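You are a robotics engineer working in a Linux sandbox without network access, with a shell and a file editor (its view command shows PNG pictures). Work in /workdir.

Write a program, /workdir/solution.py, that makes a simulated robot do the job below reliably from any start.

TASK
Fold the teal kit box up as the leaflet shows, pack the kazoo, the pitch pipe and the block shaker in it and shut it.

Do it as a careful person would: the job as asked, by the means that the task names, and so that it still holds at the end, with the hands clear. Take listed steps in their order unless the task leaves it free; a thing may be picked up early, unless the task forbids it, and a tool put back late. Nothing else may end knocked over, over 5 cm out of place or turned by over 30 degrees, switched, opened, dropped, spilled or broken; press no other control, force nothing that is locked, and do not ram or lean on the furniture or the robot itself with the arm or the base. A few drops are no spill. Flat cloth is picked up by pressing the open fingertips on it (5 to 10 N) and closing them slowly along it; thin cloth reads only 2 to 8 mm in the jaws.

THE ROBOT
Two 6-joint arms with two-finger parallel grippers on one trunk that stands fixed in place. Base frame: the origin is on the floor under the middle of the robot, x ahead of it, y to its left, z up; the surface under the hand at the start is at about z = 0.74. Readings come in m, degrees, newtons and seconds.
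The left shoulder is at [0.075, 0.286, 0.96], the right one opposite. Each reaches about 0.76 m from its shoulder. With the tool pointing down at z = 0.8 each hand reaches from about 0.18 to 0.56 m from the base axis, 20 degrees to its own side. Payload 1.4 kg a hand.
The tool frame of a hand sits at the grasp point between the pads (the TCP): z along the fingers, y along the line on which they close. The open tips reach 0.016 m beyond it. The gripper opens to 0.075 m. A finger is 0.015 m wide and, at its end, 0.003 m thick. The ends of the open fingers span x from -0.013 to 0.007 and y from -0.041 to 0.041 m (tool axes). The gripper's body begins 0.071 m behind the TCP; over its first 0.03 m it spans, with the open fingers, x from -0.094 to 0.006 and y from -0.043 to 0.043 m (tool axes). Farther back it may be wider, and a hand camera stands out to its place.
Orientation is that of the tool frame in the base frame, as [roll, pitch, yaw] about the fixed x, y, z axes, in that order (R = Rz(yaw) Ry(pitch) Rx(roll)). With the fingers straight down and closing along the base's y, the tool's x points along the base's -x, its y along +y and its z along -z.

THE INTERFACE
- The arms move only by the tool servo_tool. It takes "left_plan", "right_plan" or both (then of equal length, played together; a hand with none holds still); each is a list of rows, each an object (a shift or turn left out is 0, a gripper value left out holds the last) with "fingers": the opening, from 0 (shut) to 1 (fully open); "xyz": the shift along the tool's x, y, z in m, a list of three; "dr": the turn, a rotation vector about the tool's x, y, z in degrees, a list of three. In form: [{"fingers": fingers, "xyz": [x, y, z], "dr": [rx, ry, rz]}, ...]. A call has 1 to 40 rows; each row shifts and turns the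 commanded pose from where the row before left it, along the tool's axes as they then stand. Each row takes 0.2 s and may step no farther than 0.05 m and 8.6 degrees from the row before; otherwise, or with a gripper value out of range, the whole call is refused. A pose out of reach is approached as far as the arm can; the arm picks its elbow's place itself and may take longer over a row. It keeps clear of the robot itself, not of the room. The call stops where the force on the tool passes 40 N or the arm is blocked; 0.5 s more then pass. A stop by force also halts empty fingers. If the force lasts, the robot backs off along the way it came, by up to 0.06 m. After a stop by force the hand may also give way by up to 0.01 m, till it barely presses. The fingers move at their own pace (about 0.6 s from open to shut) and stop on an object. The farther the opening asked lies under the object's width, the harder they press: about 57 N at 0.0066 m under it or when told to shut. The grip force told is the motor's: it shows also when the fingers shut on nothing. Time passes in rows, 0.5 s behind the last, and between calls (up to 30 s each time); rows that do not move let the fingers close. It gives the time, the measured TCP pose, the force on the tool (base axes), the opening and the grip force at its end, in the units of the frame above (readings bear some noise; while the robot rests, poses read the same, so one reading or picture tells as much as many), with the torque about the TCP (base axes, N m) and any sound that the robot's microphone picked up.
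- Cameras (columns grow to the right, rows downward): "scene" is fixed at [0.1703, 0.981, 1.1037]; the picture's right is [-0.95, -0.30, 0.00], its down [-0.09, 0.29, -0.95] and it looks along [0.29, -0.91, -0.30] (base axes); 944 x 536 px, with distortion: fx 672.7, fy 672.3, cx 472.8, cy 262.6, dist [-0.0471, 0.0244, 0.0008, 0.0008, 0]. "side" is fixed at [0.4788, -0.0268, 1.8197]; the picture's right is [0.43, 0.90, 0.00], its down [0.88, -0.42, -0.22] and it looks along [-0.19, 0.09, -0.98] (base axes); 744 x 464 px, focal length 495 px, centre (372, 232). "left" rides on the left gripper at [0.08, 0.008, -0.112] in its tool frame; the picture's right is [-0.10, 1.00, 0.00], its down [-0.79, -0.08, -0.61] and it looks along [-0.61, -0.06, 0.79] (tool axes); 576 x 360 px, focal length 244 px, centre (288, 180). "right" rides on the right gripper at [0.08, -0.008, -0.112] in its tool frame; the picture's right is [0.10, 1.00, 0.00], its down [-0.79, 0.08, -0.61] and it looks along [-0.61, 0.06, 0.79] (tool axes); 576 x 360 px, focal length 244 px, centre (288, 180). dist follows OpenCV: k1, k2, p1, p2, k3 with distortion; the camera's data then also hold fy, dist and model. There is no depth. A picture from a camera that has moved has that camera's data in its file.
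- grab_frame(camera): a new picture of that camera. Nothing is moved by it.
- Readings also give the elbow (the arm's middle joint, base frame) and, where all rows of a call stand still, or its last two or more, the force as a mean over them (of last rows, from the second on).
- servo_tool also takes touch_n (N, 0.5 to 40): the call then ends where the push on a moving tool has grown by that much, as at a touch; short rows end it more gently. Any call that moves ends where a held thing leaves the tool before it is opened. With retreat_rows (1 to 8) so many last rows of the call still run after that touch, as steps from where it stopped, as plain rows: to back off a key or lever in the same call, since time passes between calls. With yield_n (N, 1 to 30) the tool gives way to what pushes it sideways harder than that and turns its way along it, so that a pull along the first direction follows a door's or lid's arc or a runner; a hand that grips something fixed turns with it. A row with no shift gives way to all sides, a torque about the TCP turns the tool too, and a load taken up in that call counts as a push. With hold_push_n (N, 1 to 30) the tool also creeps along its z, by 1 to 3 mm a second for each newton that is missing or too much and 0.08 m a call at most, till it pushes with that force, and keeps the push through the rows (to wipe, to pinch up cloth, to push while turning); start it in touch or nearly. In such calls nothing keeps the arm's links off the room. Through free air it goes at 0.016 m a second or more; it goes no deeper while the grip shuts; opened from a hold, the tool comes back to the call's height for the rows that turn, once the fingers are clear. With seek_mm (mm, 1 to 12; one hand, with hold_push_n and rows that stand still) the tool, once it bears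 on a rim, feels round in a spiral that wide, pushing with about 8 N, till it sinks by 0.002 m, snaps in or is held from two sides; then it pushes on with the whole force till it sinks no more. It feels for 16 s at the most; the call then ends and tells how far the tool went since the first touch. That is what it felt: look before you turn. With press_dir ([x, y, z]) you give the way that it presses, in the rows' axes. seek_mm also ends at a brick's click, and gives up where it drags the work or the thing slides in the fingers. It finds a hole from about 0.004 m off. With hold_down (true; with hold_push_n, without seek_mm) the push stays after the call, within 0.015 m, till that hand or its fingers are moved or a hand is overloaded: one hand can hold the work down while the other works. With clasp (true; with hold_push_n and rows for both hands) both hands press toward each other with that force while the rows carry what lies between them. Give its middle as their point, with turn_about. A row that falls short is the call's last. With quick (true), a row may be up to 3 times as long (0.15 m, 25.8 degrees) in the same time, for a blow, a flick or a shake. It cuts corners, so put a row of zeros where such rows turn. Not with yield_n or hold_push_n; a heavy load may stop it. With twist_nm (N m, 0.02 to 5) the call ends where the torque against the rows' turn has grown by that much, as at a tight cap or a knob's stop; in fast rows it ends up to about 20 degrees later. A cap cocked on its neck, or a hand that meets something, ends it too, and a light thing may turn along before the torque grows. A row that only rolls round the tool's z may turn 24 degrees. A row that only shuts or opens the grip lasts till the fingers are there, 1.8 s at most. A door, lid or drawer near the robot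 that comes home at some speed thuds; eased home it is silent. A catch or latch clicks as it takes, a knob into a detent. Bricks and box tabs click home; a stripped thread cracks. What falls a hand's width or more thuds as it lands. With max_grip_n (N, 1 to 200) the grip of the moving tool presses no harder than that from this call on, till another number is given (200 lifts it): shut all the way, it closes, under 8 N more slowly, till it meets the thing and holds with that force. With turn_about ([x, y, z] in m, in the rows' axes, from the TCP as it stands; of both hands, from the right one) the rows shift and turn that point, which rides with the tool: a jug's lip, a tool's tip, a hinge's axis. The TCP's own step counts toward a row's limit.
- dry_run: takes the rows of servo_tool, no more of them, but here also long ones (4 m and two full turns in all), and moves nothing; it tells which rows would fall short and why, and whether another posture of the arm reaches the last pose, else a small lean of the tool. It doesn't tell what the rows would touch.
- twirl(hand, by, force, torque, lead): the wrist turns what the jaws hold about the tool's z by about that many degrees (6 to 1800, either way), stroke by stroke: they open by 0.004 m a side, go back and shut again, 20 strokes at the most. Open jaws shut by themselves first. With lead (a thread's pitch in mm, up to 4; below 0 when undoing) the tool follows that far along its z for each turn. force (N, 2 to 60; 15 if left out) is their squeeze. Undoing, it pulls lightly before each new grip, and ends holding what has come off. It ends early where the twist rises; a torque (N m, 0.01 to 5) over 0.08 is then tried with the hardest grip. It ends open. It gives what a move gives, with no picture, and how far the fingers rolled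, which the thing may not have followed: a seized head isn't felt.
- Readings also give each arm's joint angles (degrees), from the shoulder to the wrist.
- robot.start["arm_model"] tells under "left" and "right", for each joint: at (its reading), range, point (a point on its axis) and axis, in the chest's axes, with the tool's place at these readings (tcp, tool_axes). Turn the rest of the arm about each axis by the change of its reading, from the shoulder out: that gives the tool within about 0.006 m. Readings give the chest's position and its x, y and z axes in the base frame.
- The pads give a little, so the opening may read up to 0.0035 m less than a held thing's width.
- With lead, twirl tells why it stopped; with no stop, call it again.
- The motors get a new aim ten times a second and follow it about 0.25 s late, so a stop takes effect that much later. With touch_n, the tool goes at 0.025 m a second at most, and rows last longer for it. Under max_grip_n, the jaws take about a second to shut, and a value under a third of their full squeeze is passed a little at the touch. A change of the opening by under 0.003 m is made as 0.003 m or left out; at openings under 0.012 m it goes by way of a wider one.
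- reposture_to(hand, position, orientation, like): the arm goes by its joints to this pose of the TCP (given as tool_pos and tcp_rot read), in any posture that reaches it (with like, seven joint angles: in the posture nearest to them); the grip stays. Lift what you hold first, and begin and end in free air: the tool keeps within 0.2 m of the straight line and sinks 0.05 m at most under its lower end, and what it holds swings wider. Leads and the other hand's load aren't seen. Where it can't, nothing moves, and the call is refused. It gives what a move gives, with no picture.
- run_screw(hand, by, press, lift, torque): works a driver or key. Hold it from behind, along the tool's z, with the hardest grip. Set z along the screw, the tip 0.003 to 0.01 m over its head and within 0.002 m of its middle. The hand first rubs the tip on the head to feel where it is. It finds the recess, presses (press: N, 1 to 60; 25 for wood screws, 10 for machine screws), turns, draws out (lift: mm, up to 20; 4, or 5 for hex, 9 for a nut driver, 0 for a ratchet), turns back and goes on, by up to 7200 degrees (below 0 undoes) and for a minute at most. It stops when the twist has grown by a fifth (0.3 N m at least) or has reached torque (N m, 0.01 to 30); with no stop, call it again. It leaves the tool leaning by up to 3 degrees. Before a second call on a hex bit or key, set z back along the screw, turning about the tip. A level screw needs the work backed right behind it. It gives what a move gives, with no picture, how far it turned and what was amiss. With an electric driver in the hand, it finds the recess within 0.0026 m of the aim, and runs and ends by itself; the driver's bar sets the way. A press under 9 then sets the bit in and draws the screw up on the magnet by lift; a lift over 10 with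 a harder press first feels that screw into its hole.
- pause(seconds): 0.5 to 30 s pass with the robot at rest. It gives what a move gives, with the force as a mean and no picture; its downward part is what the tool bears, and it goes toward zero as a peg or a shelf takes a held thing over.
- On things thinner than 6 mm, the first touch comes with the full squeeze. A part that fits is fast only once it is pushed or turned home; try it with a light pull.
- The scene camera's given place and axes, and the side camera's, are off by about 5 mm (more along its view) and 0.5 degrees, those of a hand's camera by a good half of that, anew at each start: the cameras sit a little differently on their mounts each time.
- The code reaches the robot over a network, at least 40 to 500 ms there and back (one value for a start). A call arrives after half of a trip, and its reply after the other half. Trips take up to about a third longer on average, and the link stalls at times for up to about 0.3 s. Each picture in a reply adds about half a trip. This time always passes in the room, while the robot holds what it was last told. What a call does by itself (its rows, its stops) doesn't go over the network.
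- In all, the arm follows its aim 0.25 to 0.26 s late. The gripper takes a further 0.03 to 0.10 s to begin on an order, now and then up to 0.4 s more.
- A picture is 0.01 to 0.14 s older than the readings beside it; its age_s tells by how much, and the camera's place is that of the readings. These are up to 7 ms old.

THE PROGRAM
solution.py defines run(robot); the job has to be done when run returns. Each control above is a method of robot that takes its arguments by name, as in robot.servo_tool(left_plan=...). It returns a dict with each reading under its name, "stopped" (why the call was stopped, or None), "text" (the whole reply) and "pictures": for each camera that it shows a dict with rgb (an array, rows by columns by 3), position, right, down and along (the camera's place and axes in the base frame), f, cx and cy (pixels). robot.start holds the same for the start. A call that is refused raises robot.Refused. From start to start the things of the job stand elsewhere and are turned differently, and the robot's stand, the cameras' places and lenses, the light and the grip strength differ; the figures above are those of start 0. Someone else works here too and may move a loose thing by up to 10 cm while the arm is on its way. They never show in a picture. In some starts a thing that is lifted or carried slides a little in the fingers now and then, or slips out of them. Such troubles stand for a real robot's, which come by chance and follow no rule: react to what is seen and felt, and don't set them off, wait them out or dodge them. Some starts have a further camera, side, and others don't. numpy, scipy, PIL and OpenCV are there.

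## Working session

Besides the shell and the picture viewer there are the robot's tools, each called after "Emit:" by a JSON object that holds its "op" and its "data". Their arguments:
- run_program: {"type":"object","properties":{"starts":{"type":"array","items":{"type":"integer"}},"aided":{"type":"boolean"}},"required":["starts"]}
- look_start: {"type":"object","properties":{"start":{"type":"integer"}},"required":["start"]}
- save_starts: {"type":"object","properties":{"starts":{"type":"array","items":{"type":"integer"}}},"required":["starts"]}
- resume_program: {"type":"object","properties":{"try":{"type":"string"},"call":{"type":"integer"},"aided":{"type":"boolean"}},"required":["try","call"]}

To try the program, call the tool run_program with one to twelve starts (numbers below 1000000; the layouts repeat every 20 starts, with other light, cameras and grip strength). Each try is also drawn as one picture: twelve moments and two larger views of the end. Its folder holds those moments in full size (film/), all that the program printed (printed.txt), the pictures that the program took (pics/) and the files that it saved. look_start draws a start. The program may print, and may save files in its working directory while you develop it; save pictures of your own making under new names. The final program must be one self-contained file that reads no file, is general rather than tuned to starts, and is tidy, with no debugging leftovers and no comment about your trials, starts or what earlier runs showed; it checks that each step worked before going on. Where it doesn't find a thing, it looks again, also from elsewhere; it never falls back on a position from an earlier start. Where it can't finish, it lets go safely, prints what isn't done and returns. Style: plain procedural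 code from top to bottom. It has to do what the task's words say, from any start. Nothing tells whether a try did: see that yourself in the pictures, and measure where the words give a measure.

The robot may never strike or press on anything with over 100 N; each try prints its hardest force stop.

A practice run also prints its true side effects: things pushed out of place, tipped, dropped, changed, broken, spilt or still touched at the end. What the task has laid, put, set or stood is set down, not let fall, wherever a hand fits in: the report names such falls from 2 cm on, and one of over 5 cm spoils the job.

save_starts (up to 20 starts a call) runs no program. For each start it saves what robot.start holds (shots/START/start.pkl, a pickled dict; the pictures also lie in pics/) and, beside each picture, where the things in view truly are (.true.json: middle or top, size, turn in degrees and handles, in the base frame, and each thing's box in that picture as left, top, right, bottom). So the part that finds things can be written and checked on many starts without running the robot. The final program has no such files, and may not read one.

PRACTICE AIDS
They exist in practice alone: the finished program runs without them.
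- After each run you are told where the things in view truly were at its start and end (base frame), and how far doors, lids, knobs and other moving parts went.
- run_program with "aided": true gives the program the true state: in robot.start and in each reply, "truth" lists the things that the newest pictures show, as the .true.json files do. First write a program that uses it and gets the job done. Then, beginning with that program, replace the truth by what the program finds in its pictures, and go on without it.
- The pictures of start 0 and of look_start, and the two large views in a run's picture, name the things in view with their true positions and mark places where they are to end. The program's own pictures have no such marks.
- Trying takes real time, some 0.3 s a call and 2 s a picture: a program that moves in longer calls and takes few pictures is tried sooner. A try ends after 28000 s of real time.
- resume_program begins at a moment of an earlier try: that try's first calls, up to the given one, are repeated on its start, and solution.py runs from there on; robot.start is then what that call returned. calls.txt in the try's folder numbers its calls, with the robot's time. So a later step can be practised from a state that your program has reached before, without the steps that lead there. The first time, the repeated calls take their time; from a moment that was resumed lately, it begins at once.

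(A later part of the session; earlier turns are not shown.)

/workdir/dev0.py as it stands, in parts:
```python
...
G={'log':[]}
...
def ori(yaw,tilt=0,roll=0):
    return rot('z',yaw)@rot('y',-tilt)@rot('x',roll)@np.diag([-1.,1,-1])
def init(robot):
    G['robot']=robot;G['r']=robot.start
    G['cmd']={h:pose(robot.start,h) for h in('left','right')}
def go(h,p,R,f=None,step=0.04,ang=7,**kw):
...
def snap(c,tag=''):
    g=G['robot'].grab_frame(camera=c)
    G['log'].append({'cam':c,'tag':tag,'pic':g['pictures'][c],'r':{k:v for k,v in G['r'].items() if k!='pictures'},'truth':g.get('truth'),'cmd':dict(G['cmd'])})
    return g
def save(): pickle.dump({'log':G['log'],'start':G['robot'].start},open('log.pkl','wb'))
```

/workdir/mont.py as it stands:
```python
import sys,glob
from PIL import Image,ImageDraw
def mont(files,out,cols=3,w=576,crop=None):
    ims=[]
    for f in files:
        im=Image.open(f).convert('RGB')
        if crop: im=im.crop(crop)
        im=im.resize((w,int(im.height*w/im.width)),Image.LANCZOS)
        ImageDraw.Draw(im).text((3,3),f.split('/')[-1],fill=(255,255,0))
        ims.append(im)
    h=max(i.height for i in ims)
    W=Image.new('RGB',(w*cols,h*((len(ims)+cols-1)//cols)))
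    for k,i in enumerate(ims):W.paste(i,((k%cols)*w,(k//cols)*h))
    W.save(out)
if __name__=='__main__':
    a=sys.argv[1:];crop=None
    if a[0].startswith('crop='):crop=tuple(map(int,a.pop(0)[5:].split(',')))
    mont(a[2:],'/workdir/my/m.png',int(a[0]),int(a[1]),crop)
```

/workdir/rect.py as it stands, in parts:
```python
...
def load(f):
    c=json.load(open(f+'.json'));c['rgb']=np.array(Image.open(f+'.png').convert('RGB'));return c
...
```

View /workdir/my/m.png

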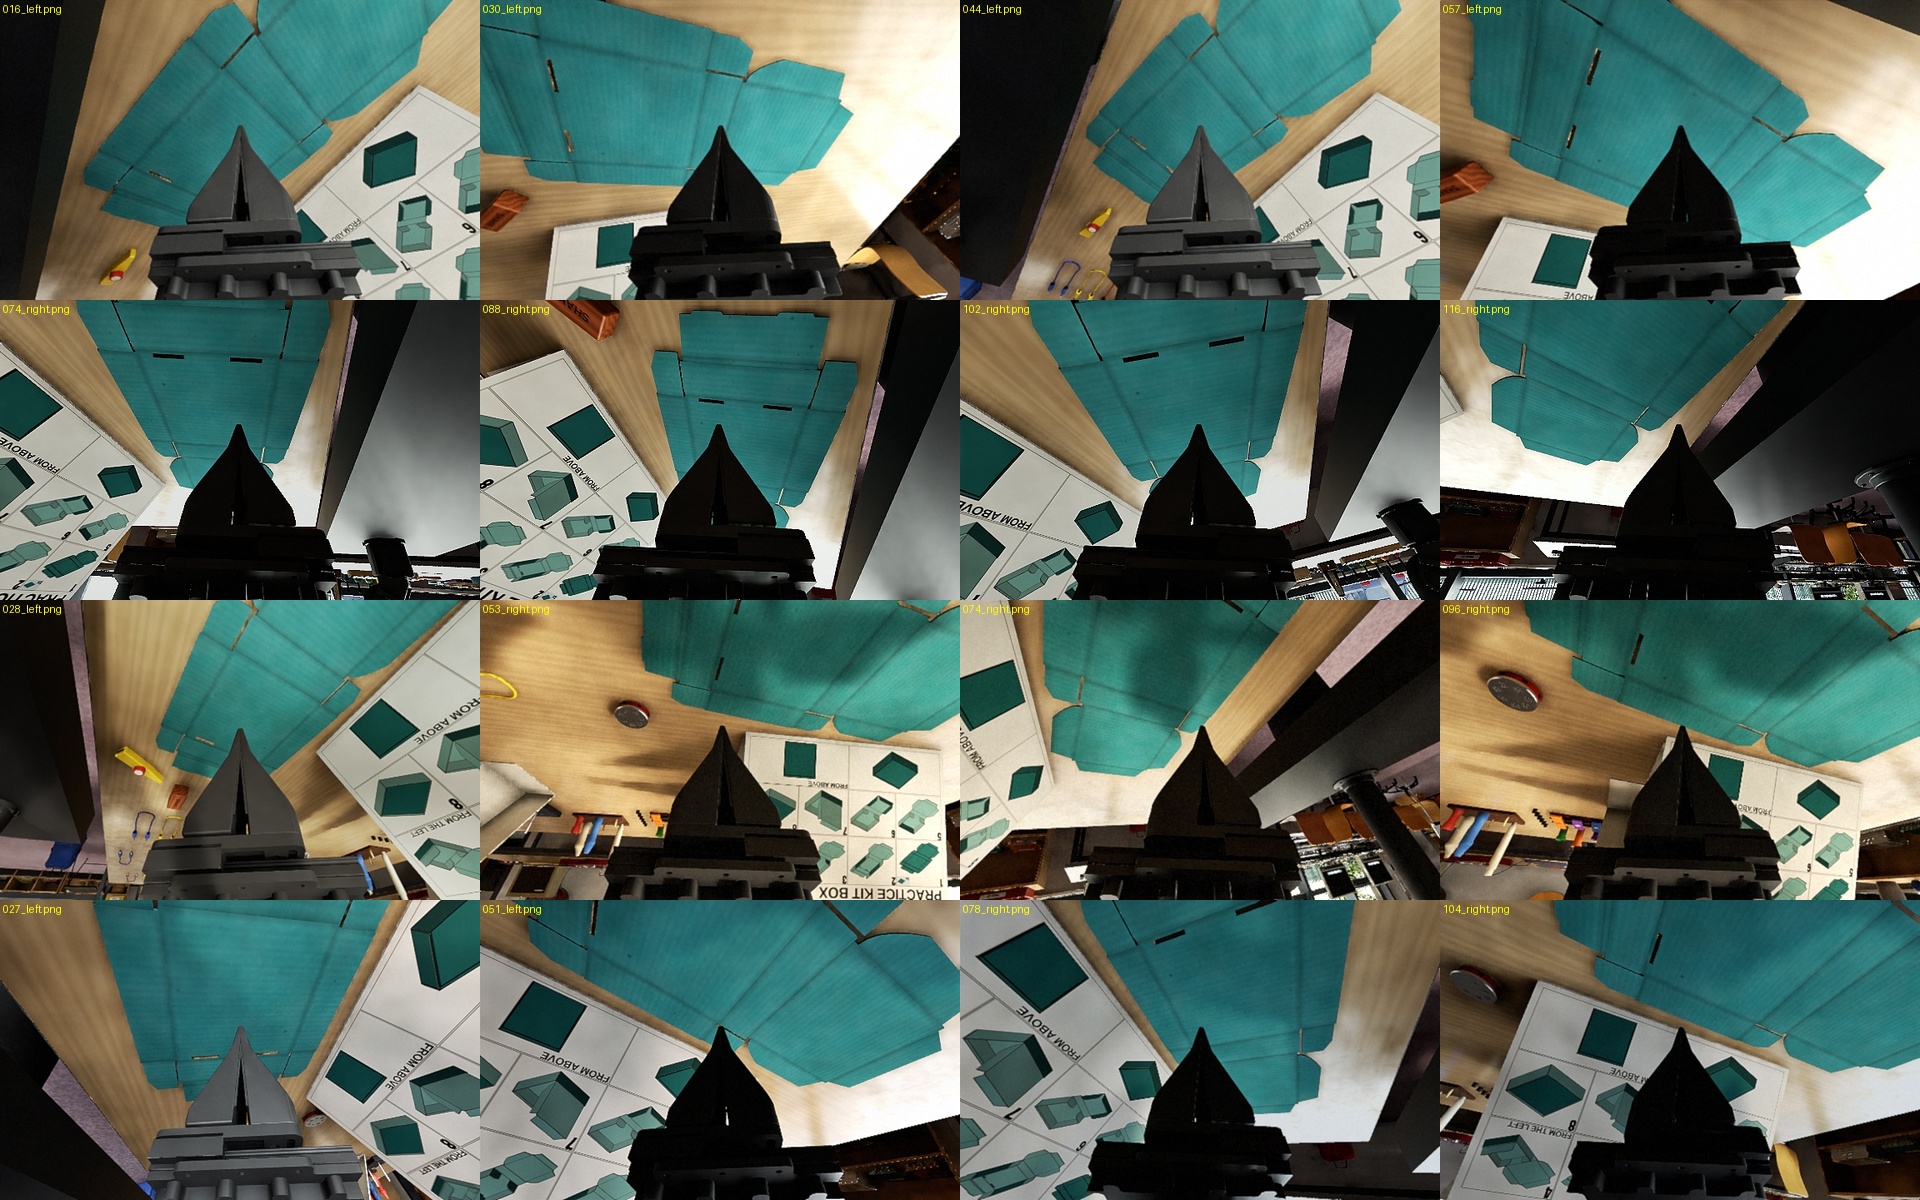

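```bash
cd /workdir; cat > vis0.py <<'E'
import numpy as np, cv2
from scipy.spatial.transform import Rotation as Rot
from scipy.ndimage import map_coordinates
def mir(h): return h+[(-x,y) for x,y in h[::-1]]
def neg(h): return [(-x,y) for x,y in h[::-1]]
FE=[(83.5,-83.2),(83.5,-140.6),(114.5,-140.6),(125.5,-121),(125.5,-83.2)]
BE=[(83.5,83.2),(125.5,83.2),(125.5,114),(114.5,134),(83.5,134)]
SD=[(81.5,-83.2),(126.5,-83.2),(126.5,83.2),(81.5,83.2)]
WG=[(77,135),(86,138),(96,147),(105,161),(112,177),(112,275),(77,288)]
# name: parent, pivot, axis, outline (mm, flat)
PANELS={
'base':(None,(0,0),(0,0),mir([(81.5,-86.5),(81.5,86.5)])),
'sideL':('base',(-81.5,0),(0,1),neg(SD)),'sideR':('base',(81.5,0),(0,-1),SD),
'earFL':('sideL',(0,-83.2),(-1,0),neg(FE)),'earFR':('sideR',(0,-83.2),(-1,0),FE),
'earBL':('sideL',(0,83.2),(1,0),neg(BE)),'earBR':('sideR',(0,83.2),(1,0),BE),
'front':('base',(0,-86.5),(-1,0),mir([(81.5,-131.7),(81.5,-86.5)])),
'top':('front',(0,-131.7),(-1,0),mir([(77,-138.4),(77,-131.7)])),
'inner':('top',(0,-138.4),(-1,0),mir([(77,-181),(77,-138.4)])),
'back':('base',(0,86.5),(1,0),mir([(80,86.5),(80,131.6)])),
'lid':('back',(0,131.6),(1,0),mir([(77,131.6),(77,295.2)])),
'wingL':('lid',(-77,0),(0,1),neg(WG)),'wingR':('lid',(77,0),(0,-1),WG),
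'tuck':('lid',(0,295.2),(1,0),mir([(72,295.2),(62,331)])),
}
def teal(rgb):
    f=rgb.astype(np.float32);r,g,b=f[...,0],f[...,1],f[...,2]
    return (g+b)/2-r,(np.minimum(g,b)-r)/(g+b+30)*2
def frames(ang):
    F={}
    for n,(par,pv,ax,_) in PANELS.items():
        if par is None:F[n]=(np.eye(3),np.zeros(3));continue
        R0,t0=F[par];R=Rot.from_rotvec(np.radians(ang.get(n,0))*np.array([*ax,0.])).as_matrix();p=np.array([*pv,0])/1000
        F[n]=(R0@R,R0@(p-R@p)+t0)
    return F
def proj(c,p,R,P):
    q=(P-p)@R;z=np.maximum(q[...,2],1e-3);return np.stack([c['cx']+c['f']*q[...,0]/z,c['cy']+c['f']*q[...,1]/z],-1)-0.5
def camR(c):return np.array([c['right'],c['down'],c['along']]).T
def samples():
    P=[];N=[];I=[]
    for i,(n,v) in enumerate(PANELS.items()):
        o=np.array(v[3])/1000
        for a,b in zip(o,np.roll(o,-1,0)):
            L=np.linalg.norm(b-a);k=int(L/0.004)
            for s in (np.arange(k)+.5)/max(k,1):
                P.append([*(a+s*(b-a)),0]);N.append([(b-a)[1]/L,-(b-a)[0]/L,0]);I.append(i)
    return np.array(P),np.array(N),np.array(I)
SP,SN,SI=samples()
def fit(c,p,R,ang={},sp=0.012,sr=4,draw=None):
    t,ch=teal(c['rgb']);t=cv2.GaussianBlur(t,(0,0),0.7);ch=cv2.GaussianBlur(ch,(0,0),0.7)
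    H,W=t.shape;p0,R0=p,R;names=list(PANELS)
    for rng in (40,40,30,20,12,8,5,4,3,3):
        F=frames(ang);X=np.zeros_like(SP);Tn=np.zeros_like(SP);m=np.zeros((H,W),np.uint8)
        for i,n in enumerate(names):
            A,b=F[n];sg=np.sign((p-b)@A[:,2])*0.0015;k=SI==i
            X[k]=(SP[k]+[0,0,sg])@A.T+b;Tn[k]=SN[k]@A.T
            o=np.c_[np.array(PANELS[n][3])/1000,np.full(len(PANELS[n][3]),sg)]@A.T+b
            cv2.fillPoly(m,[np.clip(proj(c,p,R,o)*8,-1e5,1e5).astype(np.int32)],1,shift=3)
        uv=proj(c,p,R,X)
        tg=proj(c,p,R,X+1e-4*np.cross(Tn,[0,0,1]))-uv;nn=np.stack([tg[:,1],-tg[:,0]],1);nn/=np.linalg.norm(nn,axis=1)[:,None]+1e-12
        nn*=np.sign(((proj(c,p,R,X+1e-4*Tn)-uv)*nn).sum(1))[:,None]
        ok=(uv>3).all(1)&(uv<[W-4,H-4]).all(1)&(((X-p)@R)[:,2]>0.02)
        S=lambda im,q:map_coordinates(im,[q[...,1],q[...,0]],order=1,mode='nearest')
        ok&=(S(m.astype(np.float32),uv+2.5*nn)<0.1)&(S(m.astype(np.float32),uv+5*nn)<0.1)
        X,uv,nn=X[ok],uv[ok],nn[ok]
        s=np.arange(-rng-3,rng+3.01,0.5);q=uv[:,None]+s[None,:,None]*nn[:,None]
        T=S(t,q);C=S(ch,q);G=S(c['rgb'][...,0].astype(np.float32),q)
        g=(T[:,4:-8]-T[:,8:-4])*((C[:,:-12]>0.25)&(C[:,12:]<0.12)&(G[:,12:]>70))*np.exp(-0.5*(s[6:-6]/rng)**2)
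        j=g.argmax(1);ar=np.arange(len(j));good=g[ar,j]>8
        gg=T[:,4:-8]-T[:,8:-4];jm=np.clip(j,1,gg.shape[1]-2);a,b,d=gg[ar,jm-1],gg[ar,jm],gg[ar,jm+1]
        off=s[6:-6][jm]+0.5*np.clip(0.5*(a-d)/np.minimum(a-2*b+d,-1e-3),-1,1)
        X,uv,nn,off=X[good],uv[good],nn[good],off[good]
        J=np.zeros((len(X),6))
        for k in range(6):
            e=np.zeros(6);e[k]=1e-5
            J[:,k]=((proj(c,p+e[:3],Rot.from_rotvec(e[3:]).as_matrix()@R,X)-uv)*nn).sum(1)/1e-5
        Pr=np.diag([1/sp**2]*3+[1/np.radians(sr)**2]*3);x0=np.r_[p-p0,Rot.from_matrix(R@R0.T).as_rotvec()]
        x=np.zeros(6);sig=max(0.6,rng/4)
        for it in range(5):
            w=1/(1+((off-J@x)/sig)**2)**2/sig**2/4 if it else np.full(len(off),1/sig**2/16)
            A=J.T@(J*w[:,None])+Pr;x=np.linalg.solve(A,J.T@(w*off)-Pr@x0)
        p=p+x[:3];R=Rot.from_rotvec(x[3:]).as_matrix()@R
    res=off-J@x
    return p,R,dict(n=int((abs(res)<1).sum()),N=len(res),rms=np.median(abs(res)) if len(res) else 9,sd=np.sqrt(np.diag(np.linalg.inv(A))),A=A,X=X,res=res)
def overlay(c,p,R,ang={},s=2):
    im=cv2.resize(c['rgb'],None,fx=s,fy=s,interpolation=cv2.INTER_CUBIC);F=frames(ang)
    for n,v in PANELS.items():
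        A,b=F[n];sg=np.sign((p-b)@A[:,2])*0.0015
        o=np.c_[np.array(v[3])/1000,np.full(len(v[3]),sg)]@A.T+b
        cv2.polylines(im,[np.clip(((proj(c,p,R,o)+.5)*s-.5)*8,-1e5,1e5).astype(np.int32)],True,(255,0,0),1,cv2.LINE_AA,3)
    return im
E
cat > cal1.py <<'E'
import pickle,sys
from vis0 import *
from PIL import Image
np.set_printoptions(precision=1,suppress=True,linewidth=200)
def boxpose(truth):
    th={t['name']:t for t in truth};b=th['teal kit box'];c=np.array(b['centre']);c[2]=0.7415
    from tab3 import REF
    A=[];B=[]
    for n,t in th.items():
        if n[13:] in REF and 'pivot' in t and abs(t['now'])<0.5 and t['centre'][2]<0.743:A.append(REF[n[13:]]);B.append(t['centre'][:2])
    A=np.array(A+[(0,0)])/1000;B=np.array(B+[c[:2]]);a=A-A.mean(0);bb=B-B.mean(0)
    y=np.arctan2((a[:,0]*bb[:,1]-a[:,1]*bb[:,0]).sum(),(a*bb).sum());R=Rot.from_euler('z',y).as_matrix()
    c[:2]=B.mean(0)-R[:2,:2]@A.mean(0)
    return c,R
if __name__=='__main__':
    s=4000;xs=np.arange(-0.14,0.14,1/s);ys=np.arange(-0.2,0.35,1/s);Y,X=np.meshgrid(ys,xs);P=np.stack([X,Y,np.full_like(X,0.0015)],-1)
    acc=np.zeros(X.shape+(3,));ws=np.zeros(X.shape)+1e-9;out=[]
    for run in ['003_start13','003_start11','003_start9']:
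        L=pickle.load(open(f'runs/{run}/log.pkl','rb'));b,B=boxpose(L['start']['truth'])
        for l in L['log']:
            c=l['pic'];p0=B.T@(c['position']-b);R0=B.T@camR(c)
            p,R,i=fit(c,p0,R0)
            h=l['cam'];tp=B.T@(np.array(l['r'][h+'_tool_pos'])-b);tp2=p+R@R0.T@(tp-p0)
            print(run[-2:],h,i['n'],i['N'],'%.2f'%i['rms'],'cam',B@(p-p0)*1000,'rot',np.degrees(B@Rot.from_matrix(R@R0.T).as_rotvec()),'tcp',B@(tp2-tp)*1000,'sd',i['sd'][:3]*1000)
            out.append((run,l,b,B,p,R,i))
            if i['n']>100 and i['rms']<0.5:
                uv=proj(c,p,R,P).astype(np.float32);im=cv2.remap(c['rgb'],uv[...,0],uv[...,1],cv2.INTER_CUBIC).astype(float)
                d=np.linalg.norm(P-p,axis=-1);w=(p[2]/d**3)**2*((uv>1).all(-1)&(uv<[574,358]).all(-1))*((uv[...,1]<140)|(abs(uv[...,0]-288)>np.minimum(190,(uv[...,1]-140)*0.7+15)))
                acc+=im*w[...,None];ws+=w
    pickle.dump(out,open('my/cal1.pkl','wb'))
    im=np.clip(acc/ws[...,None],0,255).astype(np.uint8)
    for n,v in PANELS.items():
        o=np.array(v[3])/1000;cv2.polylines(im,[(np.c_[o[:,1]+.2,o[:,0]+.14]*s*8).astype(np.int32)],True,(255,0,0),1,cv2.LINE_AA,3)
    Image.fromarray(im).save('my/m.png')
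E
cat > tab3.py <<'E'
REF={'back wall':(0,109.1),'front wall':(0,-109.1),'inner wall':(0,-160.8),'left back ear':(-104,108.5),'right back ear':(104,108.5),'left front ear':(-104,-111.9),'right front ear':(104,-111.9),'left side':(-104.1,0),'right side':(104.1,0),'lid':(0,213.4),'wall top':(0,-135.1),'left lid wing':(-94.4,216.2),'right lid wing':(94.4,216.2)}
E
time python3 cal1.py | awk 'NR%2==0'
```

```text
13 left 151 200 0.24 cam [-2.9 -0.1 -1.2] rot [-1.4 -1.1  1.2] tcp [-2.  -0.8 -0.8] sd [1.  1.4 0.8]
13 left 159 181 0.22 cam [-11.6   1.1  -8.3] rot [-1.7 -1.4  1.8] tcp [-7. -0. -5.] sd [1.2 1.1 1.4]
13 left 237 278 0.29 cam [-6.4 -3.7 -4.7] rot [-1.2 -1.   2.1] tcp [-4.6 -2.7 -3. ] sd [1.  1.6 0.8]
13 left 234 300 0.30 cam [-5.2 -2.5 -3.5] rot [-1.3 -1.2  1.5] tcp [-3.  -2.7 -1.9] sd [0.7 1.3 0.6]
13 left 176 190 0.16 cam [-12.   -1.1  -5. ] rot [-1.  -1.3  1.4] tcp [-7.7 -1.7 -2.5] sd [2.  2.3 2.2]
13 left 176 190 0.33 cam [-16.4  -1.5  -5.7] rot [-1.2 -2.2  2. ] tcp [-9.8 -3.  -3.2] sd [3.4 1.9 1.5]
13 left 180 206 0.35 cam [ 1.8 -6.8  0.3] rot [-0.8 -0.4  1.8] tcp [ 1.4 -5.2  0.5] sd [1.7 0.9 0.8]
13 left 188 239 0.29 cam [-2.9 -2.  -2. ] rot [-0.9 -1.   1.9] tcp [-1.1 -1.1 -0.7] sd [0.7 1.  0.7]
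13 right 177 187 0.22 cam [  6.7 -10.1   5.5] rot [-2.7 -1.   0.6] tcp [  7.3 -14.4   0.8] sd [2.1 1.8 0.6]
13 right 183 201 0.22 cam [ 3.1 -6.4  4.9] rot [-3.2 -1.2  0.6] tcp [  3.9 -10.9  -0.1] sd [1.7 1.  1.2]
13 right 202 245 0.31 cam [-4.2 -5.1 -1. ] rot [-2.8 -0.8  1.4] tcp [-3.1 -7.6 -0.4] sd [0.7 0.9 0.8]
13 right 222 261 0.32 cam [ 0.3 -5.   5.2] rot [-2.9 -0.5  1.2] tcp [-0.3 -8.   2.3] sd [1.8 1.  1. ]
13 right 241 280 0.33 cam [-3.4 -3.1  1.7] rot [-2.9 -0.5  0.9] tcp [-3.4 -6.5 -0.3] sd [1.5 1.1 1.5]
13 right 150 164 0.25 cam [ 1.8 -9.8 -2. ] rot [-2.5 -0.4  1.3] tcp [  1.8 -11.2  -2.5] sd [2.6 2.9 3.4]
13 right 182 200 0.29 cam [ 3.  -2.7  9.1] rot [-3.  -1.2  1. ] tcp [ 4.  -8.1  5.7] sd [3.4 1.8 1.5]
11 left 148 182 0.34 cam [-1.7 -7.4  1.3] rot [1.2 1.  6.3] tcp [-0.9  3.  -0.4] sd [4.3 5.2 2.7]
11 left 134 177 0.38 cam [-3.7  2.  -0.1] rot [1.  0.7 6.4] tcp [ 0.5  9.2 -1.5] sd [3.3 3.5 0.8]
11 left 142 170 0.22 cam [12.6 -8.3 -4.4] rot [ 2.4 -0.2  6.3] tcp [ 5.5 -0.9 -1.4] sd [2.3 1.3 0.5]
11 left 142 156 0.20 cam [-16.7   7.3  -3.9] rot [0.2 0.3 6.4] tcp [-7.4 10.8 -4.3] sd [1.3 1.3 1.1]
11 left 158 190 0.34 cam [-13.    4.7  -1.8] rot [ 0.1 -0.4  6.7] tcp [-5.2  9.4 -1.6] sd [3.2 2.9 1.2]
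11 left 184 204 0.21 cam [-14.    0.3  -2.5] rot [0.7 1.1 6.4] tcp [-6.4  7.4 -4.5] sd [1.2 1.6 1.8]
11 left 136 162 0.33 cam [12.9 -6.5 -4.4] rot [ 1.2 -1.2  6.5] tcp [ 6.   1.5 -1.6] sd [1.7 1.1 1. ]
11 left 148 178 0.21 cam [ 9.3 -7.1  3.5] rot [0.5 1.4 6.1] tcp [3.  1.8 2. ] sd [1.3 1.5 1.7]
11 right 169 185 0.33 cam [-2.4  4.8 -8.2] rot [ 1.  -2.5 -2.4] tcp [ 1.5  1.8 -3.3] sd [2.5 3.6 4.8]
11 right 191 235 0.34 cam [-10.3  -0.4   1.8] rot [-0.8 -2.5 -2.7] tcp [-2.2  0.3 -1.3] sd [1.2 0.6 0.5]
11 right 151 178 0.15 cam [-12.3   2.1  -4. ] rot [ 0.4 -1.9 -2.7] tcp [-5.2  0.3 -1.7] sd [2.1 1.9 0.7]
11 right 205 237 0.27 cam [-10.5  -0.6   0.9] rot [-1.4 -2.4 -2.8] tcp [-2.4 -0.1 -3.7] sd [2.  1.7 1. ]
11 right 212 236 0.29 cam [-10.1   8.2  -3.3] rot [ 0.6 -2.  -2.7] tcp [-3.7  5.5  0.1] sd [2.2 1.  0.9]
11 right 219 251 0.29 cam [-7.6  8.5 -3.1] rot [-0.2 -1.8 -2.6] tcp [-2.5  4.3 -0.7] sd [1.8 1.3 1.2]
11 right 186 199 0.24 cam [-3.7  4.5 -8.6] rot [ 1.1 -2.4 -2.5] tcp [ 0.8  1.5 -3.7] sd [1.6 1.3 1. ]
11 right 190 210 0.26 cam [-9.1  5.7 -0.6] rot [-0.3 -2.  -3. ] tcp [-1.1  3.9 -0.2] sd [3.  1.5 1.1]
t9 left 154 194 0.30 cam [ -1.2  -1.1 -11.1] rot [ 2.9 -0.8 -1.7] tcp [ 1.7  1.3 -7.5] sd [1.1 1.7 1.3]
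t9 left 238 281 0.23 cam [-0.7  0.6 -9.8] rot [ 2.4 -1.5 -1.5] tcp [ 1.8  2.4 -7.7] sd [0.9 1.5 0.8]
t9 left 214 278 0.29 cam [-0.6  1.  -9.7] rot [ 2.3 -1.1 -1.5] tcp [ 1.7  3.  -7.7] sd [0.8 1.3 0.9]
t9 left 174 189 0.20 cam [ -1.8   1.6 -10. ] rot [ 2.1 -2.  -0.8] tcp [  0.3   4.5 -11.4] sd [1.5 2.2 1.8]
t9 left 181 229 0.31 cam [  2.3  -4.3 -12.1] rot [ 3.3 -0.3 -0.8] tcp [ 3.3 -0.2 -9.5] sd [1.  0.8 0.9]
t9 left 193 264 0.34 cam [  0.8   0.9 -11.6] rot [ 2.6 -1.3 -1. ] tcp [ 3.6  4.8 -9.5] sd [0.5 0.9 0.5]
t9 right 175 190 0.20 cam [-0.9 -6.9 -1.3] rot [ 1.9  0.1 -0.6] tcp [ 0.1 -4.1  2.3] sd [2.1 1.6 0.6]
t9 right 194 198 0.26 cam [-2.8 -1.7 -0. ] rot [ 1.5 -0.3 -0.5] tcp [-1.4  0.3  2.9] sd [1.8 1.7 1.1]
t9 right 213 260 0.29 cam [-5.7 -2.4 -1.6] rot [ 2.2 -1.2 -0.5] tcp [-3.5  0.6  1.1] sd [0.8 0.8 0.9]
t9 right 193 223 0.32 cam [-3.4  0.   0.2] rot [ 1.6 -0.4 -0.5] tcp [-1.8  2.5  2.8] sd [1.9 0.9 1. ]
t9 right 206 226 0.31 cam [-0.1 -2.7 -0.7] rot [ 1.6 -0.3 -1.3] tcp [2.3 1.2 1.3] sd [2.4 1.  0.8]
t9 right 184 190 0.26 cam [-1.7 -4.8 -2. ] rot [ 1.8 -0.4 -1.2] tcp [ 1.1 -2.4  1.2] sd [2.2 1.7 0.7]
t9 right 244 287 0.28 cam [-3.7 -2.5 -1. ] rot [ 2.1 -0.9 -0. ] tcp [-2.6 -0.1  2.9] sd [1.1 0.8 1.1]
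t9 right 187 225 0.31 cam [-1.1 -5.4 -1.4] rot [ 1.6 -0.1 -1. ] tcp [ 0.9 -2.4  1.3] sd [1.9 1.3 0.8]
real	0m24.792s
user	0m23.933s
sys	0m2.567s
```

View /workdir/my/m.png

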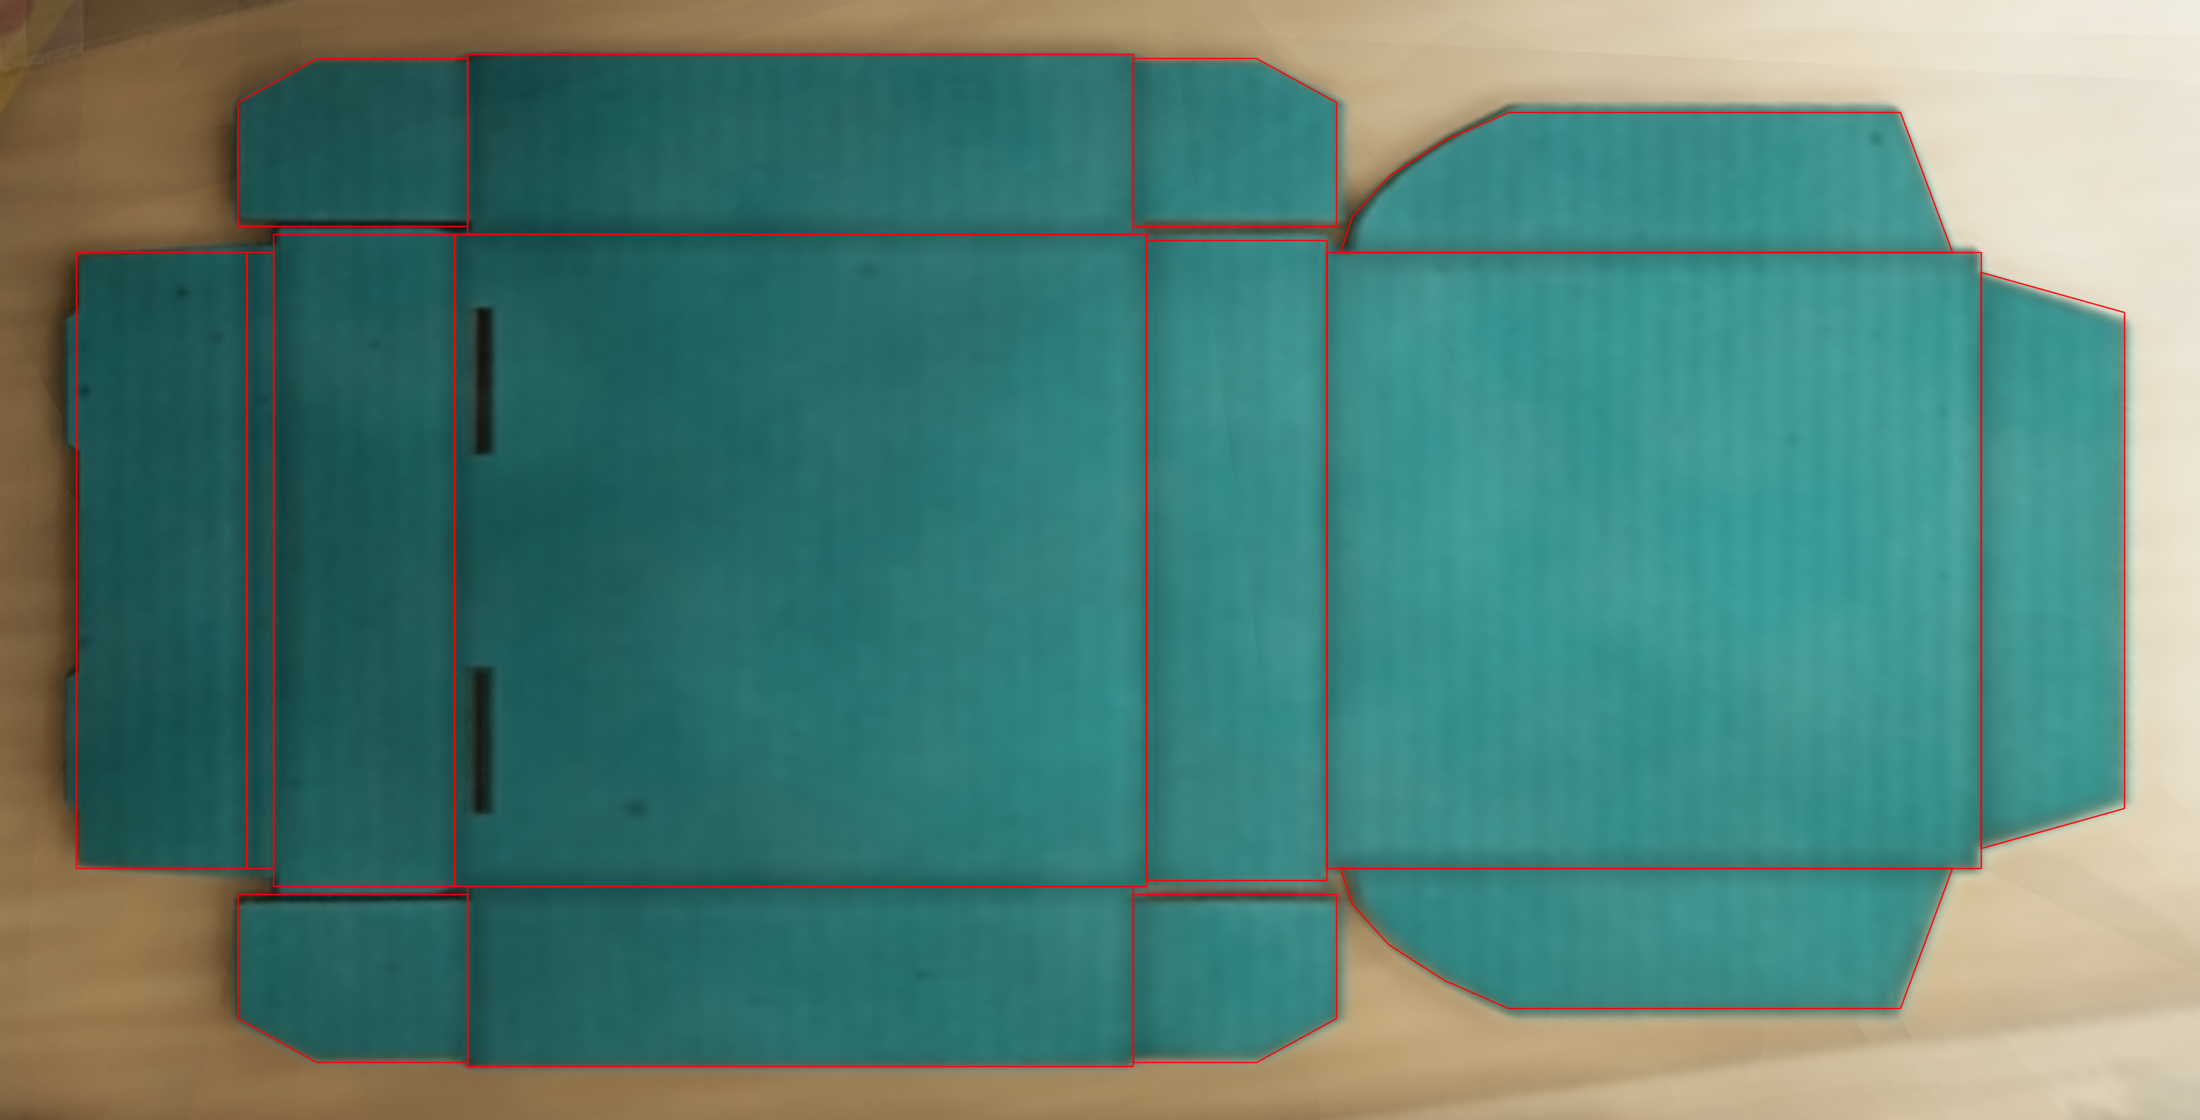

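```bash
cd /workdir; python3 - <<'E'
s=open('vis0.py').read()
s=s.replace("FE=[(83.5,-83.2),(83.5,-140.6),(114.5,-140.6),(125.5,-121),(125.5,-83.2)]","FE=[(84.5,-83.2),(84.5,-140.8),(114.5,-140.8),(125.6,-121),(125.6,-83.2)]")
s=s.replace("BE=[(83.5,83.2),(125.5,83.2),(125.5,114),(114.5,134),(83.5,134)]","BE=[(84.5,83.2),(125.6,83.2),(125.6,114),(114.5,134),(84.5,134)]")
s=s.replace("SD=[(81.5,-83.2),(126.5,-83.2),(126.5,83.2),(81.5,83.2)]","SD=[(81.5,-83.2),(126.6,-83.2),(126.6,83.2),(81.5,83.2)]")
s=s.replace("WG=[(77,135),(86,138),(96,147),(105,161),(112,177),(112,275),(77,288)]","WG=[(77,136.5),(86,139.5),(96,147.5),(105,160),(113.5,178),(113.5,274),(77,288)]")
s=s.replace("mir([(81.5,-131.7),(81.5,-86.5)])","mir([(83,-131.7),(83,-86.5)])").replace("mir([(77,-138.4),(77,-131.7)])","mir([(79,-138.4),(79,-131.7)])")
s=s.replace("mir([(77,-181),(77,-138.4)])","mir([(27.5,-180.8),(29.5,-183.4),(60.5,-183.4),(62.5,-180.8),(76.5,-180.8),(79,-138.4)])")
s=s.replace("mir([(80,86.5),(80,131.6)])","mir([(81.5,86.5),(81.5,131.6)])").replace("(72,295.2),(62,331)","(72.5,295.2),(60,331.2)")
open('vis0.py','w').write(s)
E
python3 cal1.py >/dev/null
cat > kin0.py <<'E'
import numpy as np
from scipy.spatial.transform import Rotation as Rot
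IDX=[0,1,3,4,5,6]
def rv(v):
    a=np.linalg.norm(v)
    if a<1e-12:return np.eye(3)
    k=v/a;K=np.array([[0,-k[2],k[1]],[k[2],0,-k[0]],[-k[1],k[0],0]]);return np.eye(3)+np.sin(a)*K+(1-np.cos(a))*K@K
class Arm:
    def __init__(s,m,chest=(0,0,0.96)):
        s.at=np.array(m['at'])[IDX];s.pt=np.array(m['point'])[IDX]+chest;s.ax=np.array(m['axis'])[IDX];s.ax/=np.linalg.norm(s.ax,axis=1)[:,None]
        s.tcp=np.array(m['tcp'])+chest;s.R=Rot.from_matrix(np.array(m['tool_axes']).T).as_matrix();s.rng=np.array(m['range'])[IDX]
    def fk(s,q):
        R=np.eye(3);t=np.zeros(3);P=[];A=[]
        for i in range(6):
            P.append(R@s.pt[i]+t);A.append(R@s.ax[i])
            Q=rv(s.ax[i]*np.radians(q[i]-s.at[i]));t=R@(s.pt[i]-Q@s.pt[i])+t;R=R@Q
        return R@s.tcp+t,R@s.R,np.array(P),np.array(A)
    def ik(s,p,R,q=None):
        q=s.at.copy() if q is None else np.array(q,float)
        for it in range(60):
            a,B,P,A=s.fk(q);e=np.r_[p-a,0.2*Rot.from_matrix(R@B.T).as_rotvec()]
            if np.linalg.norm(e)<1e-4:break
            J=np.r_[np.cross(A,a-P).T,0.2*A.T];d=np.degrees(np.linalg.solve(J.T@J+1e-4*np.eye(6),J.T@e))
            q=np.clip(q+d*min(1,20/abs(d).max()),s.rng[:,0],s.rng[:,1])
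        return q,np.linalg.norm(e)
E
cat > cal2.py <<'E'
import pickle
from vis0 import *
from kin0 import *
from scipy.optimize import least_squares
np.set_printoptions(precision=1,suppress=True,linewidth=200)
D=pickle.load(open('my/cal1.pkl','rb'))
for run in ['003_start13','003_start11','003_start9']:
    st=pickle.load(open(f'runs/{run}/log.pkl','rb'))['start']
    for h in ['left','right']:
        arm=Arm(st['arm_model'][h]);d=[x for x in D if x[0]==run and x[1]['cam']==h and x[6]['n']>80]
        pre=[]
        for _,l,b,B,p,R,i in d:
            q=np.array(l['r'][h+'_joint angles'])[IDX];a,Q,P,A=arm.fk(q)
            tp=np.array(l['r'][h+'_tool_pos']);tR=Rot.from_euler('xyz',l['r'][h+'_tcp_rot'],degrees=True).as_matrix()
            # gravity torque proxy
            ms=[((P[1]+P[2])/2,1.3,2),((P[2]+P[3])/2,1.0,3),(P[4],0.5,4),(a+Q@[-0.044,0,-0.12],1.0,6)]
            tau=np.array([sum(np.cross(x-P[k],[0,0,-9.8*m])@A[k] for x,m,n in ms if k<n) for k in range(6)])
            cq,_=arm.ik(*l['cmd'][h],q)
            pre.append((q,a,Q,tp,tR,tau,cq-q))
        print(run,h,'fk err',np.abs([x[1]-x[3] for x in pre]).max()*1000)
        def res(x,mode,raw=False):
            out=[];rr=[]
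            for (_,l,b,B,p,R,i),(q,a,Q,tp,tR,tau,lag) in zip(d,pre):
                dq=x[:6].copy()
                if mode>=1:dq+=x[12:18]*tau
                if mode>=2:dq+=x[18:24]*np.tanh(lag/0.2)
                a2,Q2,_,_=arm.fk(q+dq);T=Q2@Q.T;c=l['pic']
                cp=a2+(tp-a)+T@(c['position']-tp)+Q2@x[6:9]/1000;cR=Q2@rv(np.radians(x[9:12]))@Q.T@camR(c)
                e=np.r_[B.T@(cp-b)-p,Rot.from_matrix(B.T@cR@R.T).as_rotvec()]
                A=np.linalg.inv(np.linalg.inv(i['A'])+np.diag([.0007**2]*3+[np.radians(.15)**2]*3))
                out+=list(np.linalg.cholesky(A).T@e)
                rr.append((e[:3]+np.cross(e[3:],B.T@(tp-cp)))*1000)
            if raw:return np.array(rr)
            return np.r_[out,x[:6]/3,x[6:9]/3,x[9:12]/0.3,x[12:18]/0.3,x[18:24]/0.3]
        for mode in range(3):
            o=least_squares(res,np.zeros(24),args=(mode,),loss='soft_l1');x=o.x
            print('  ',mode,'cost %.0f'%o.cost,'dq',x[:6],'cam',x[6:12],'flex',(x[12:18]*10) if mode else '','bl',(x[18:24]*10) if mode>1 else '','tcp rms',res(x,mode,True).std(0))
E
python3 cal2.py
```

```text
003_start13 left fk err 0.3921118817887259
   0 cost 39 dq [-0.2 -1.3  2.1 -2.2 -0.4  1.5] cam [ 1.9 -2.8 -1.1 -0.   0.1  0. ] flex  bl  tcp rms [1.5 2.  1. ]
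   1 cost 34 dq [-0.2 -2.3  1.5 -2.  -0.4  1.6] cam [ 1.6 -2.7  0.3 -0.1  0.1  0. ] flex [-0.   1.1  1.1  4.5  1.3  0. ] bl  tcp rms [1.4 2.  0.7]
   2 cost 30 dq [-0.1 -2.7  1.4 -1.9 -0.4  1.7] cam [ 1.  -2.7  1.2 -0.1  0.1  0. ] flex [-0.   1.4  1.2  4.   0.2  0. ] bl [-1.2 -0.2  0.3 -0.5 -1.1 -0.3] tcp rms [1.3 2.1 0.8]
003_start13 right fk err 0.6027220430327249
   0 cost 43 dq [ 0.   1.5 -1.2  1.1  2.3 -1.3] cam [ 5.9 -0.7 -8.1  0.   0.  -0. ] flex  bl  tcp rms [2.2 1.9 1.4]
   1 cost 40 dq [ 0.1  2.5 -1.6  1.1  2.4 -1.3] cam [ 6.4 -0.8 -8.1 -0.  -0.1  0. ] flex [-0.  -0.8  0.4  1.1  0.4 -0. ] bl  tcp rms [2.2 1.9 1.1]
   2 cost 29 dq [ 0.1  1.9 -2.3  1.4  2.4 -1.3] cam [ 5.9 -0.7 -6.5 -0.1 -0.1 -0. ] flex [ 0.  -0.4  1.7  1.   0.1 -0. ] bl [-1.8 -0.3 -0.  -0.9 -0.6 -1.1] tcp rms [1.6 1.7 1.1]
003_start11 left fk err 0.48433805903380645
   0 cost 45 dq [-0.9 -0.   1.1 -0.3  0.7  5.7] cam [ 1.8 -2.8 -3.7  0.   0.3  0. ] flex  bl  tcp rms [1.3 2.5 1.3]
   1 cost 41 dq [-0.9 -0.5  0.1  0.   0.6  5.8] cam [ 1.5 -2.8 -1.7 -0.1  0.2  0. ] flex [-0.   0.4  1.8  6.2  0.7 -0. ] bl  tcp rms [1.2 2.5 1.2]
   2 cost 34 dq [-0.8 -0.6  0.2 -0.1  0.6  5.8] cam [ 1.3 -2.7 -2.  -0.1  0.2  0. ] flex [ 0.   0.4  1.6  5.9  0.5 -0. ] bl [-2.  -0.2 -0.4 -0.4 -0.6 -0.3] tcp rms [1.1 2.1 1.2]
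003_start11 right fk err 0.5787137123822728
   0 cost 53 dq [ 1.2 -0.2  2.2 -3.3  2.3  3.7] cam [ 0.9  1.1 -6.6 -0.1 -0.1  0. ] flex  bl  tcp rms [1.6 2.  1.3]
   1 cost 50 dq [ 1.1 -1.1  2.2 -3.3  2.3  3.6] cam [ 0.5  1.4 -6.1 -0.1  0.  -0. ] flex [ 0.   0.9  0.1  1.8  0.1 -0. ] bl  tcp rms [1.5 1.9 1. ]
   2 cost 39 dq [ 1.2 -1.2  2.1 -3.   2.3  3.7] cam [ 0.   0.9 -4.4 -0.1 -0.1  0. ] flex [ 0.   0.7  0.1  3.1 -0.6 -0. ] bl [-2.3  0.7 -0.2 -0.5 -0.9 -1.1] tcp rms [1.2 1.7 1. ]
003_start9 left fk err 0.45398852219786895
   0 cost 25 dq [ 0.3  1.3 -0.4  0.2  2.5 -0.9] cam [ 1.7 -2.   0.4 -0.  -0.2  0.1] flex  bl  tcp rms [1.3 1.3 1.6]
   1 cost 22 dq [ 0.3  2.2 -2.2  0.3  2.4 -0.9] cam [ 1.9 -2.   0.6 -0.1 -0.3  0. ] flex [-0.  -0.8  3.1  1.1  0.4 -0. ] bl  tcp rms [1.2 1.2 1.2]
   2 cost 17 dq [ 0.4  1.5 -1.9  0.4  2.4 -0.9] cam [ 1.1 -2.7  2.5 -0.2 -0.3  0.1] flex [ 0.  -0.4  2.8  0.8  0.5  0. ] bl [-1.8 -0.4 -0.1 -0.8  0.3 -0.4] tcp rms [1.  1.  1.2]
003_start9 right fk err 0.440199832732191
   0 cost 38 dq [-0.4 -0.9  1.7 -2.2 -1.3  0.6] cam [ 2.4 -1.6 -4.8 -0.3 -0.1  0. ] flex  bl  tcp rms [1.1 2.1 1.3]
   1 cost 34 dq [-0.4 -1.8  1.7 -2.2 -1.3  0.5] cam [ 2.2 -1.6 -4.4 -0.4 -0.1  0. ] flex [0.  1.  0.1 1.  0.9 0. ] bl  tcp rms [1.1 2.  1. ]
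   2 cost 24 dq [-0.3 -1.9  1.5 -2.2 -1.2  0.6] cam [ 1.9 -2.2 -4.2 -0.4 -0.2  0. ] flex [ 0.   1.1  0.9  1.4  0.3 -0. ] bl [-2.4  0.1 -0.1 -0.2 -1.  -0.8] tcp rms [1.1 1.5 1. ]
```

```bash
cd /workdir
cat dev0.py - > solution.py <<'E'
def run(robot):
    init(robot)
    go('right',[0.3,-0.3,1.0],ori(0),0)
    c=robot.start['pictures']['scene']
    print(c['position'],c['along'])
    for yaw,f in((0,0),(0,1),(-90,1),(-90,0),(60,0)):
        go('left',[0.42,0.5,0.85],ori(yaw),f);go('left',[0.42,0.5,0.85],ori(yaw),f,step=1);robot.pause(seconds=1);snap('scene');snap('side')
    save()
E
```

```text
(no output)
```

Emit:
{"op": "run_program", "data": {"starts": [0]}}

```text
start 0: the program ran to its end; ended at 32 s after 26 calls; force stops 0; side effects: none; picture: runs/004_start0/film.png
truly, at the start (base frame, m): teal kit box middle [0.45, 0.16, 0.741], turned -3.0 degrees; kazoo middle [0.48, -0.272, 0.753], turned -97.0 degrees; teal kit box inside top [0.45, 0.161, 0.743], turned -3.0 degrees; pitch pipe middle [0.27, -0.079, 0.749], turned 146.0 degrees; block shaker middle [0.498, -0.082, 0.755], turned 129.0 degrees; teal kit box left front ear middle [0.341, 0.053, 0.741], turned to -0.0 degrees (shut 90.0, open 0.0); teal kit box left side middle [0.346, 0.164, 0.741], turned to 0.0 degrees (shut 90.0, open 0.0); teal kit box front wall middle [0.445, 0.051, 0.741], turned to -0.0 degrees (shut 90.0, open 0.0); teal kit box wall top middle [0.444, 0.025, 0.741], turned to -0.0 degrees (shut 90.0, open 0.0); teal kit box inner wall middle [0.442, -0.001, 0.741], turned to 0.0 degrees (shut 90.0, open 0.0); teal kit box left back ear middle [0.351, 0.273, 0.741], turned to 0.0 degrees (shut 90.0, open 0.0); teal kit box back wall middle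 [0.455, 0.269, 0.741], turned to -0.0 degrees (shut 90.0, open 0.0); teal kit box right front ear middle [0.549, 0.043, 0.741], turned to -0.0 degrees (shut 90.0, open 0.0); blue patch lead middle [0.315, -0.457, 0.743]; teal kit box right side middle [0.554, 0.155, 0.741], turned to 0.0 degrees (shut 90.0, open 0.0); yellow patch lead middle [0.395, -0.457, 0.743]
truly, at the end (base frame, m): teal kit box middle [0.45, 0.16, 0.741], turned -3.0 degrees; kazoo middle [0.48, -0.272, 0.753], turned -97.0 degrees; teal kit box inside top [0.45, 0.161, 0.743], turned -3.0 degrees; pitch pipe middle [0.27, -0.079, 0.749], turned 146.0 degrees; block shaker middle [0.498, -0.082, 0.755], turned 129.0 degrees; teal kit box lid flap middle [0.464, 0.472, 0.741], turned to 0.0 degrees (shut 90.0, open 0.0); teal kit box left lid wing middle [0.365, 0.38, 0.741], turned to 0.0 degrees (shut 90.0, open 0.0); teal kit box lid middle [0.459, 0.373, 0.741], turned to 0.0 degrees (shut 90.0, open 0.0); teal kit box right lid wing middle [0.554, 0.371, 0.741], turned to 0.0 degrees (shut 90.0, open 0.0); teal kit box back wall middle [0.455, 0.269, 0.741], turned to -0.0 degrees (shut 90.0, open 0.0); teal kit box left back ear middle [0.351, 0.273, 0.741], turned to 0.0 degrees (shut 90.0, open 0.0); blue patch lead middle [0.315, -0.457, 0.743]; teal kit box right back ear middle [0.558, 0.264, 0.741], turned to 0.0 degrees (shut 90.0, open 0.0); yellow patch lead middle [0.395, -0.457, 0.743]; red patch lead middle [0.475, -0.457, 0.743]; blue patch plug middle [0.295, -0.562, 0.747], turned 111.0 degrees
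truly, parts that move: teal kit box left front ear turns from 90 (shut) to 0 (open) degrees: -0 at the start, -0 to -0 on the way, -0 at the end; teal kit box left side turns from 90 (shut) to 0 (open) degrees: 0 at the start, 0 to 0 on the way, 0 at the end; teal kit box front wall turns from 90 (shut) to 0 (open) degrees: -0 at the start, -0 to -0 on the way, -0 at the end; teal kit box wall top turns from 90 (shut) to 0 (open) degrees: -0 at the start, -0 to -0 on the way, -0 at the end; teal kit box inner wall turns from 90 (shut) to 0 (open) degrees: 0 at the start, 0 to 0 on the way, 0 at the end; teal kit box left back ear turns from 90 (shut) to 0 (open) degrees: 0 at the start, 0 to 0 on the way, 0 at the end; teal kit box back wall turns from 90 (shut) to 0 (open) degrees: -0 at the start, -0 to -0 on the way, -0 at the end; teal kit box right front ear turns from 90 (shut) to 0 (open) degrees: -0 at the start, -0 to -0 on the way, -0 at the end
[0.1703 0.981  1.1037] [ 0.2878 -0.9094 -0.3003]
```

```bash
cd /workdir; cat > hand1.py <<'E'
import pickle,numpy as np,cv2
from PIL import Image
from vis0 import camR
from scipy.spatial.transform import Rotation as Rot
L=pickle.load(open('runs/004_start0/log.pkl','rb'))['log']
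ims=[]
for k,l in enumerate([l for l in L if l['cam']=='scene'][:4]):
    c=l['pic'];tp=np.array(l['r']['left_tool_pos']);tR=Rot.from_euler('xyz',l['r']['left_tcp_rot'],degrees=True).as_matrix()
    s=2200;a=np.arange(-0.13,0.13,1/s) if k<2 else np.arange(-0.08,0.08,1/s);z=np.arange(-0.28,0.04,1/s);A,Z=np.meshgrid(a,z)
    P=np.stack([A,A*0,Z] if k<2 else [A*0,A,Z],-1)@tR.T+tp
    q=((P-c['position'])@camR(c)).reshape(-1,3)
    uv=cv2.projectPoints(q,np.zeros(3),np.zeros(3),np.array([[c['f'],0,c['cx']],[0,c['fy'],c['cy']],[0,0,1]]),c['dist'])[0].reshape(*A.shape,2).astype(np.float32)
    im=cv2.remap(c['rgb'],uv[...,0],uv[...,1],cv2.INTER_CUBIC);im=(255*(im/255)**0.6).astype(np.uint8)
    for x in np.arange(-0.12,0.13,0.02):
        for y in np.arange(-0.28,0.04,0.02):cv2.circle(im,(int((x-a[0])*s),int((y+0.28)*s)),3 if abs(x)+abs(y)<1e-6 else 1,(255,0,0),-1)
    ims.append(im)
Image.fromarray(np.hstack(ims)).save('my/m.png')
E
python3 hand1.py
```

```text
(no output)
```

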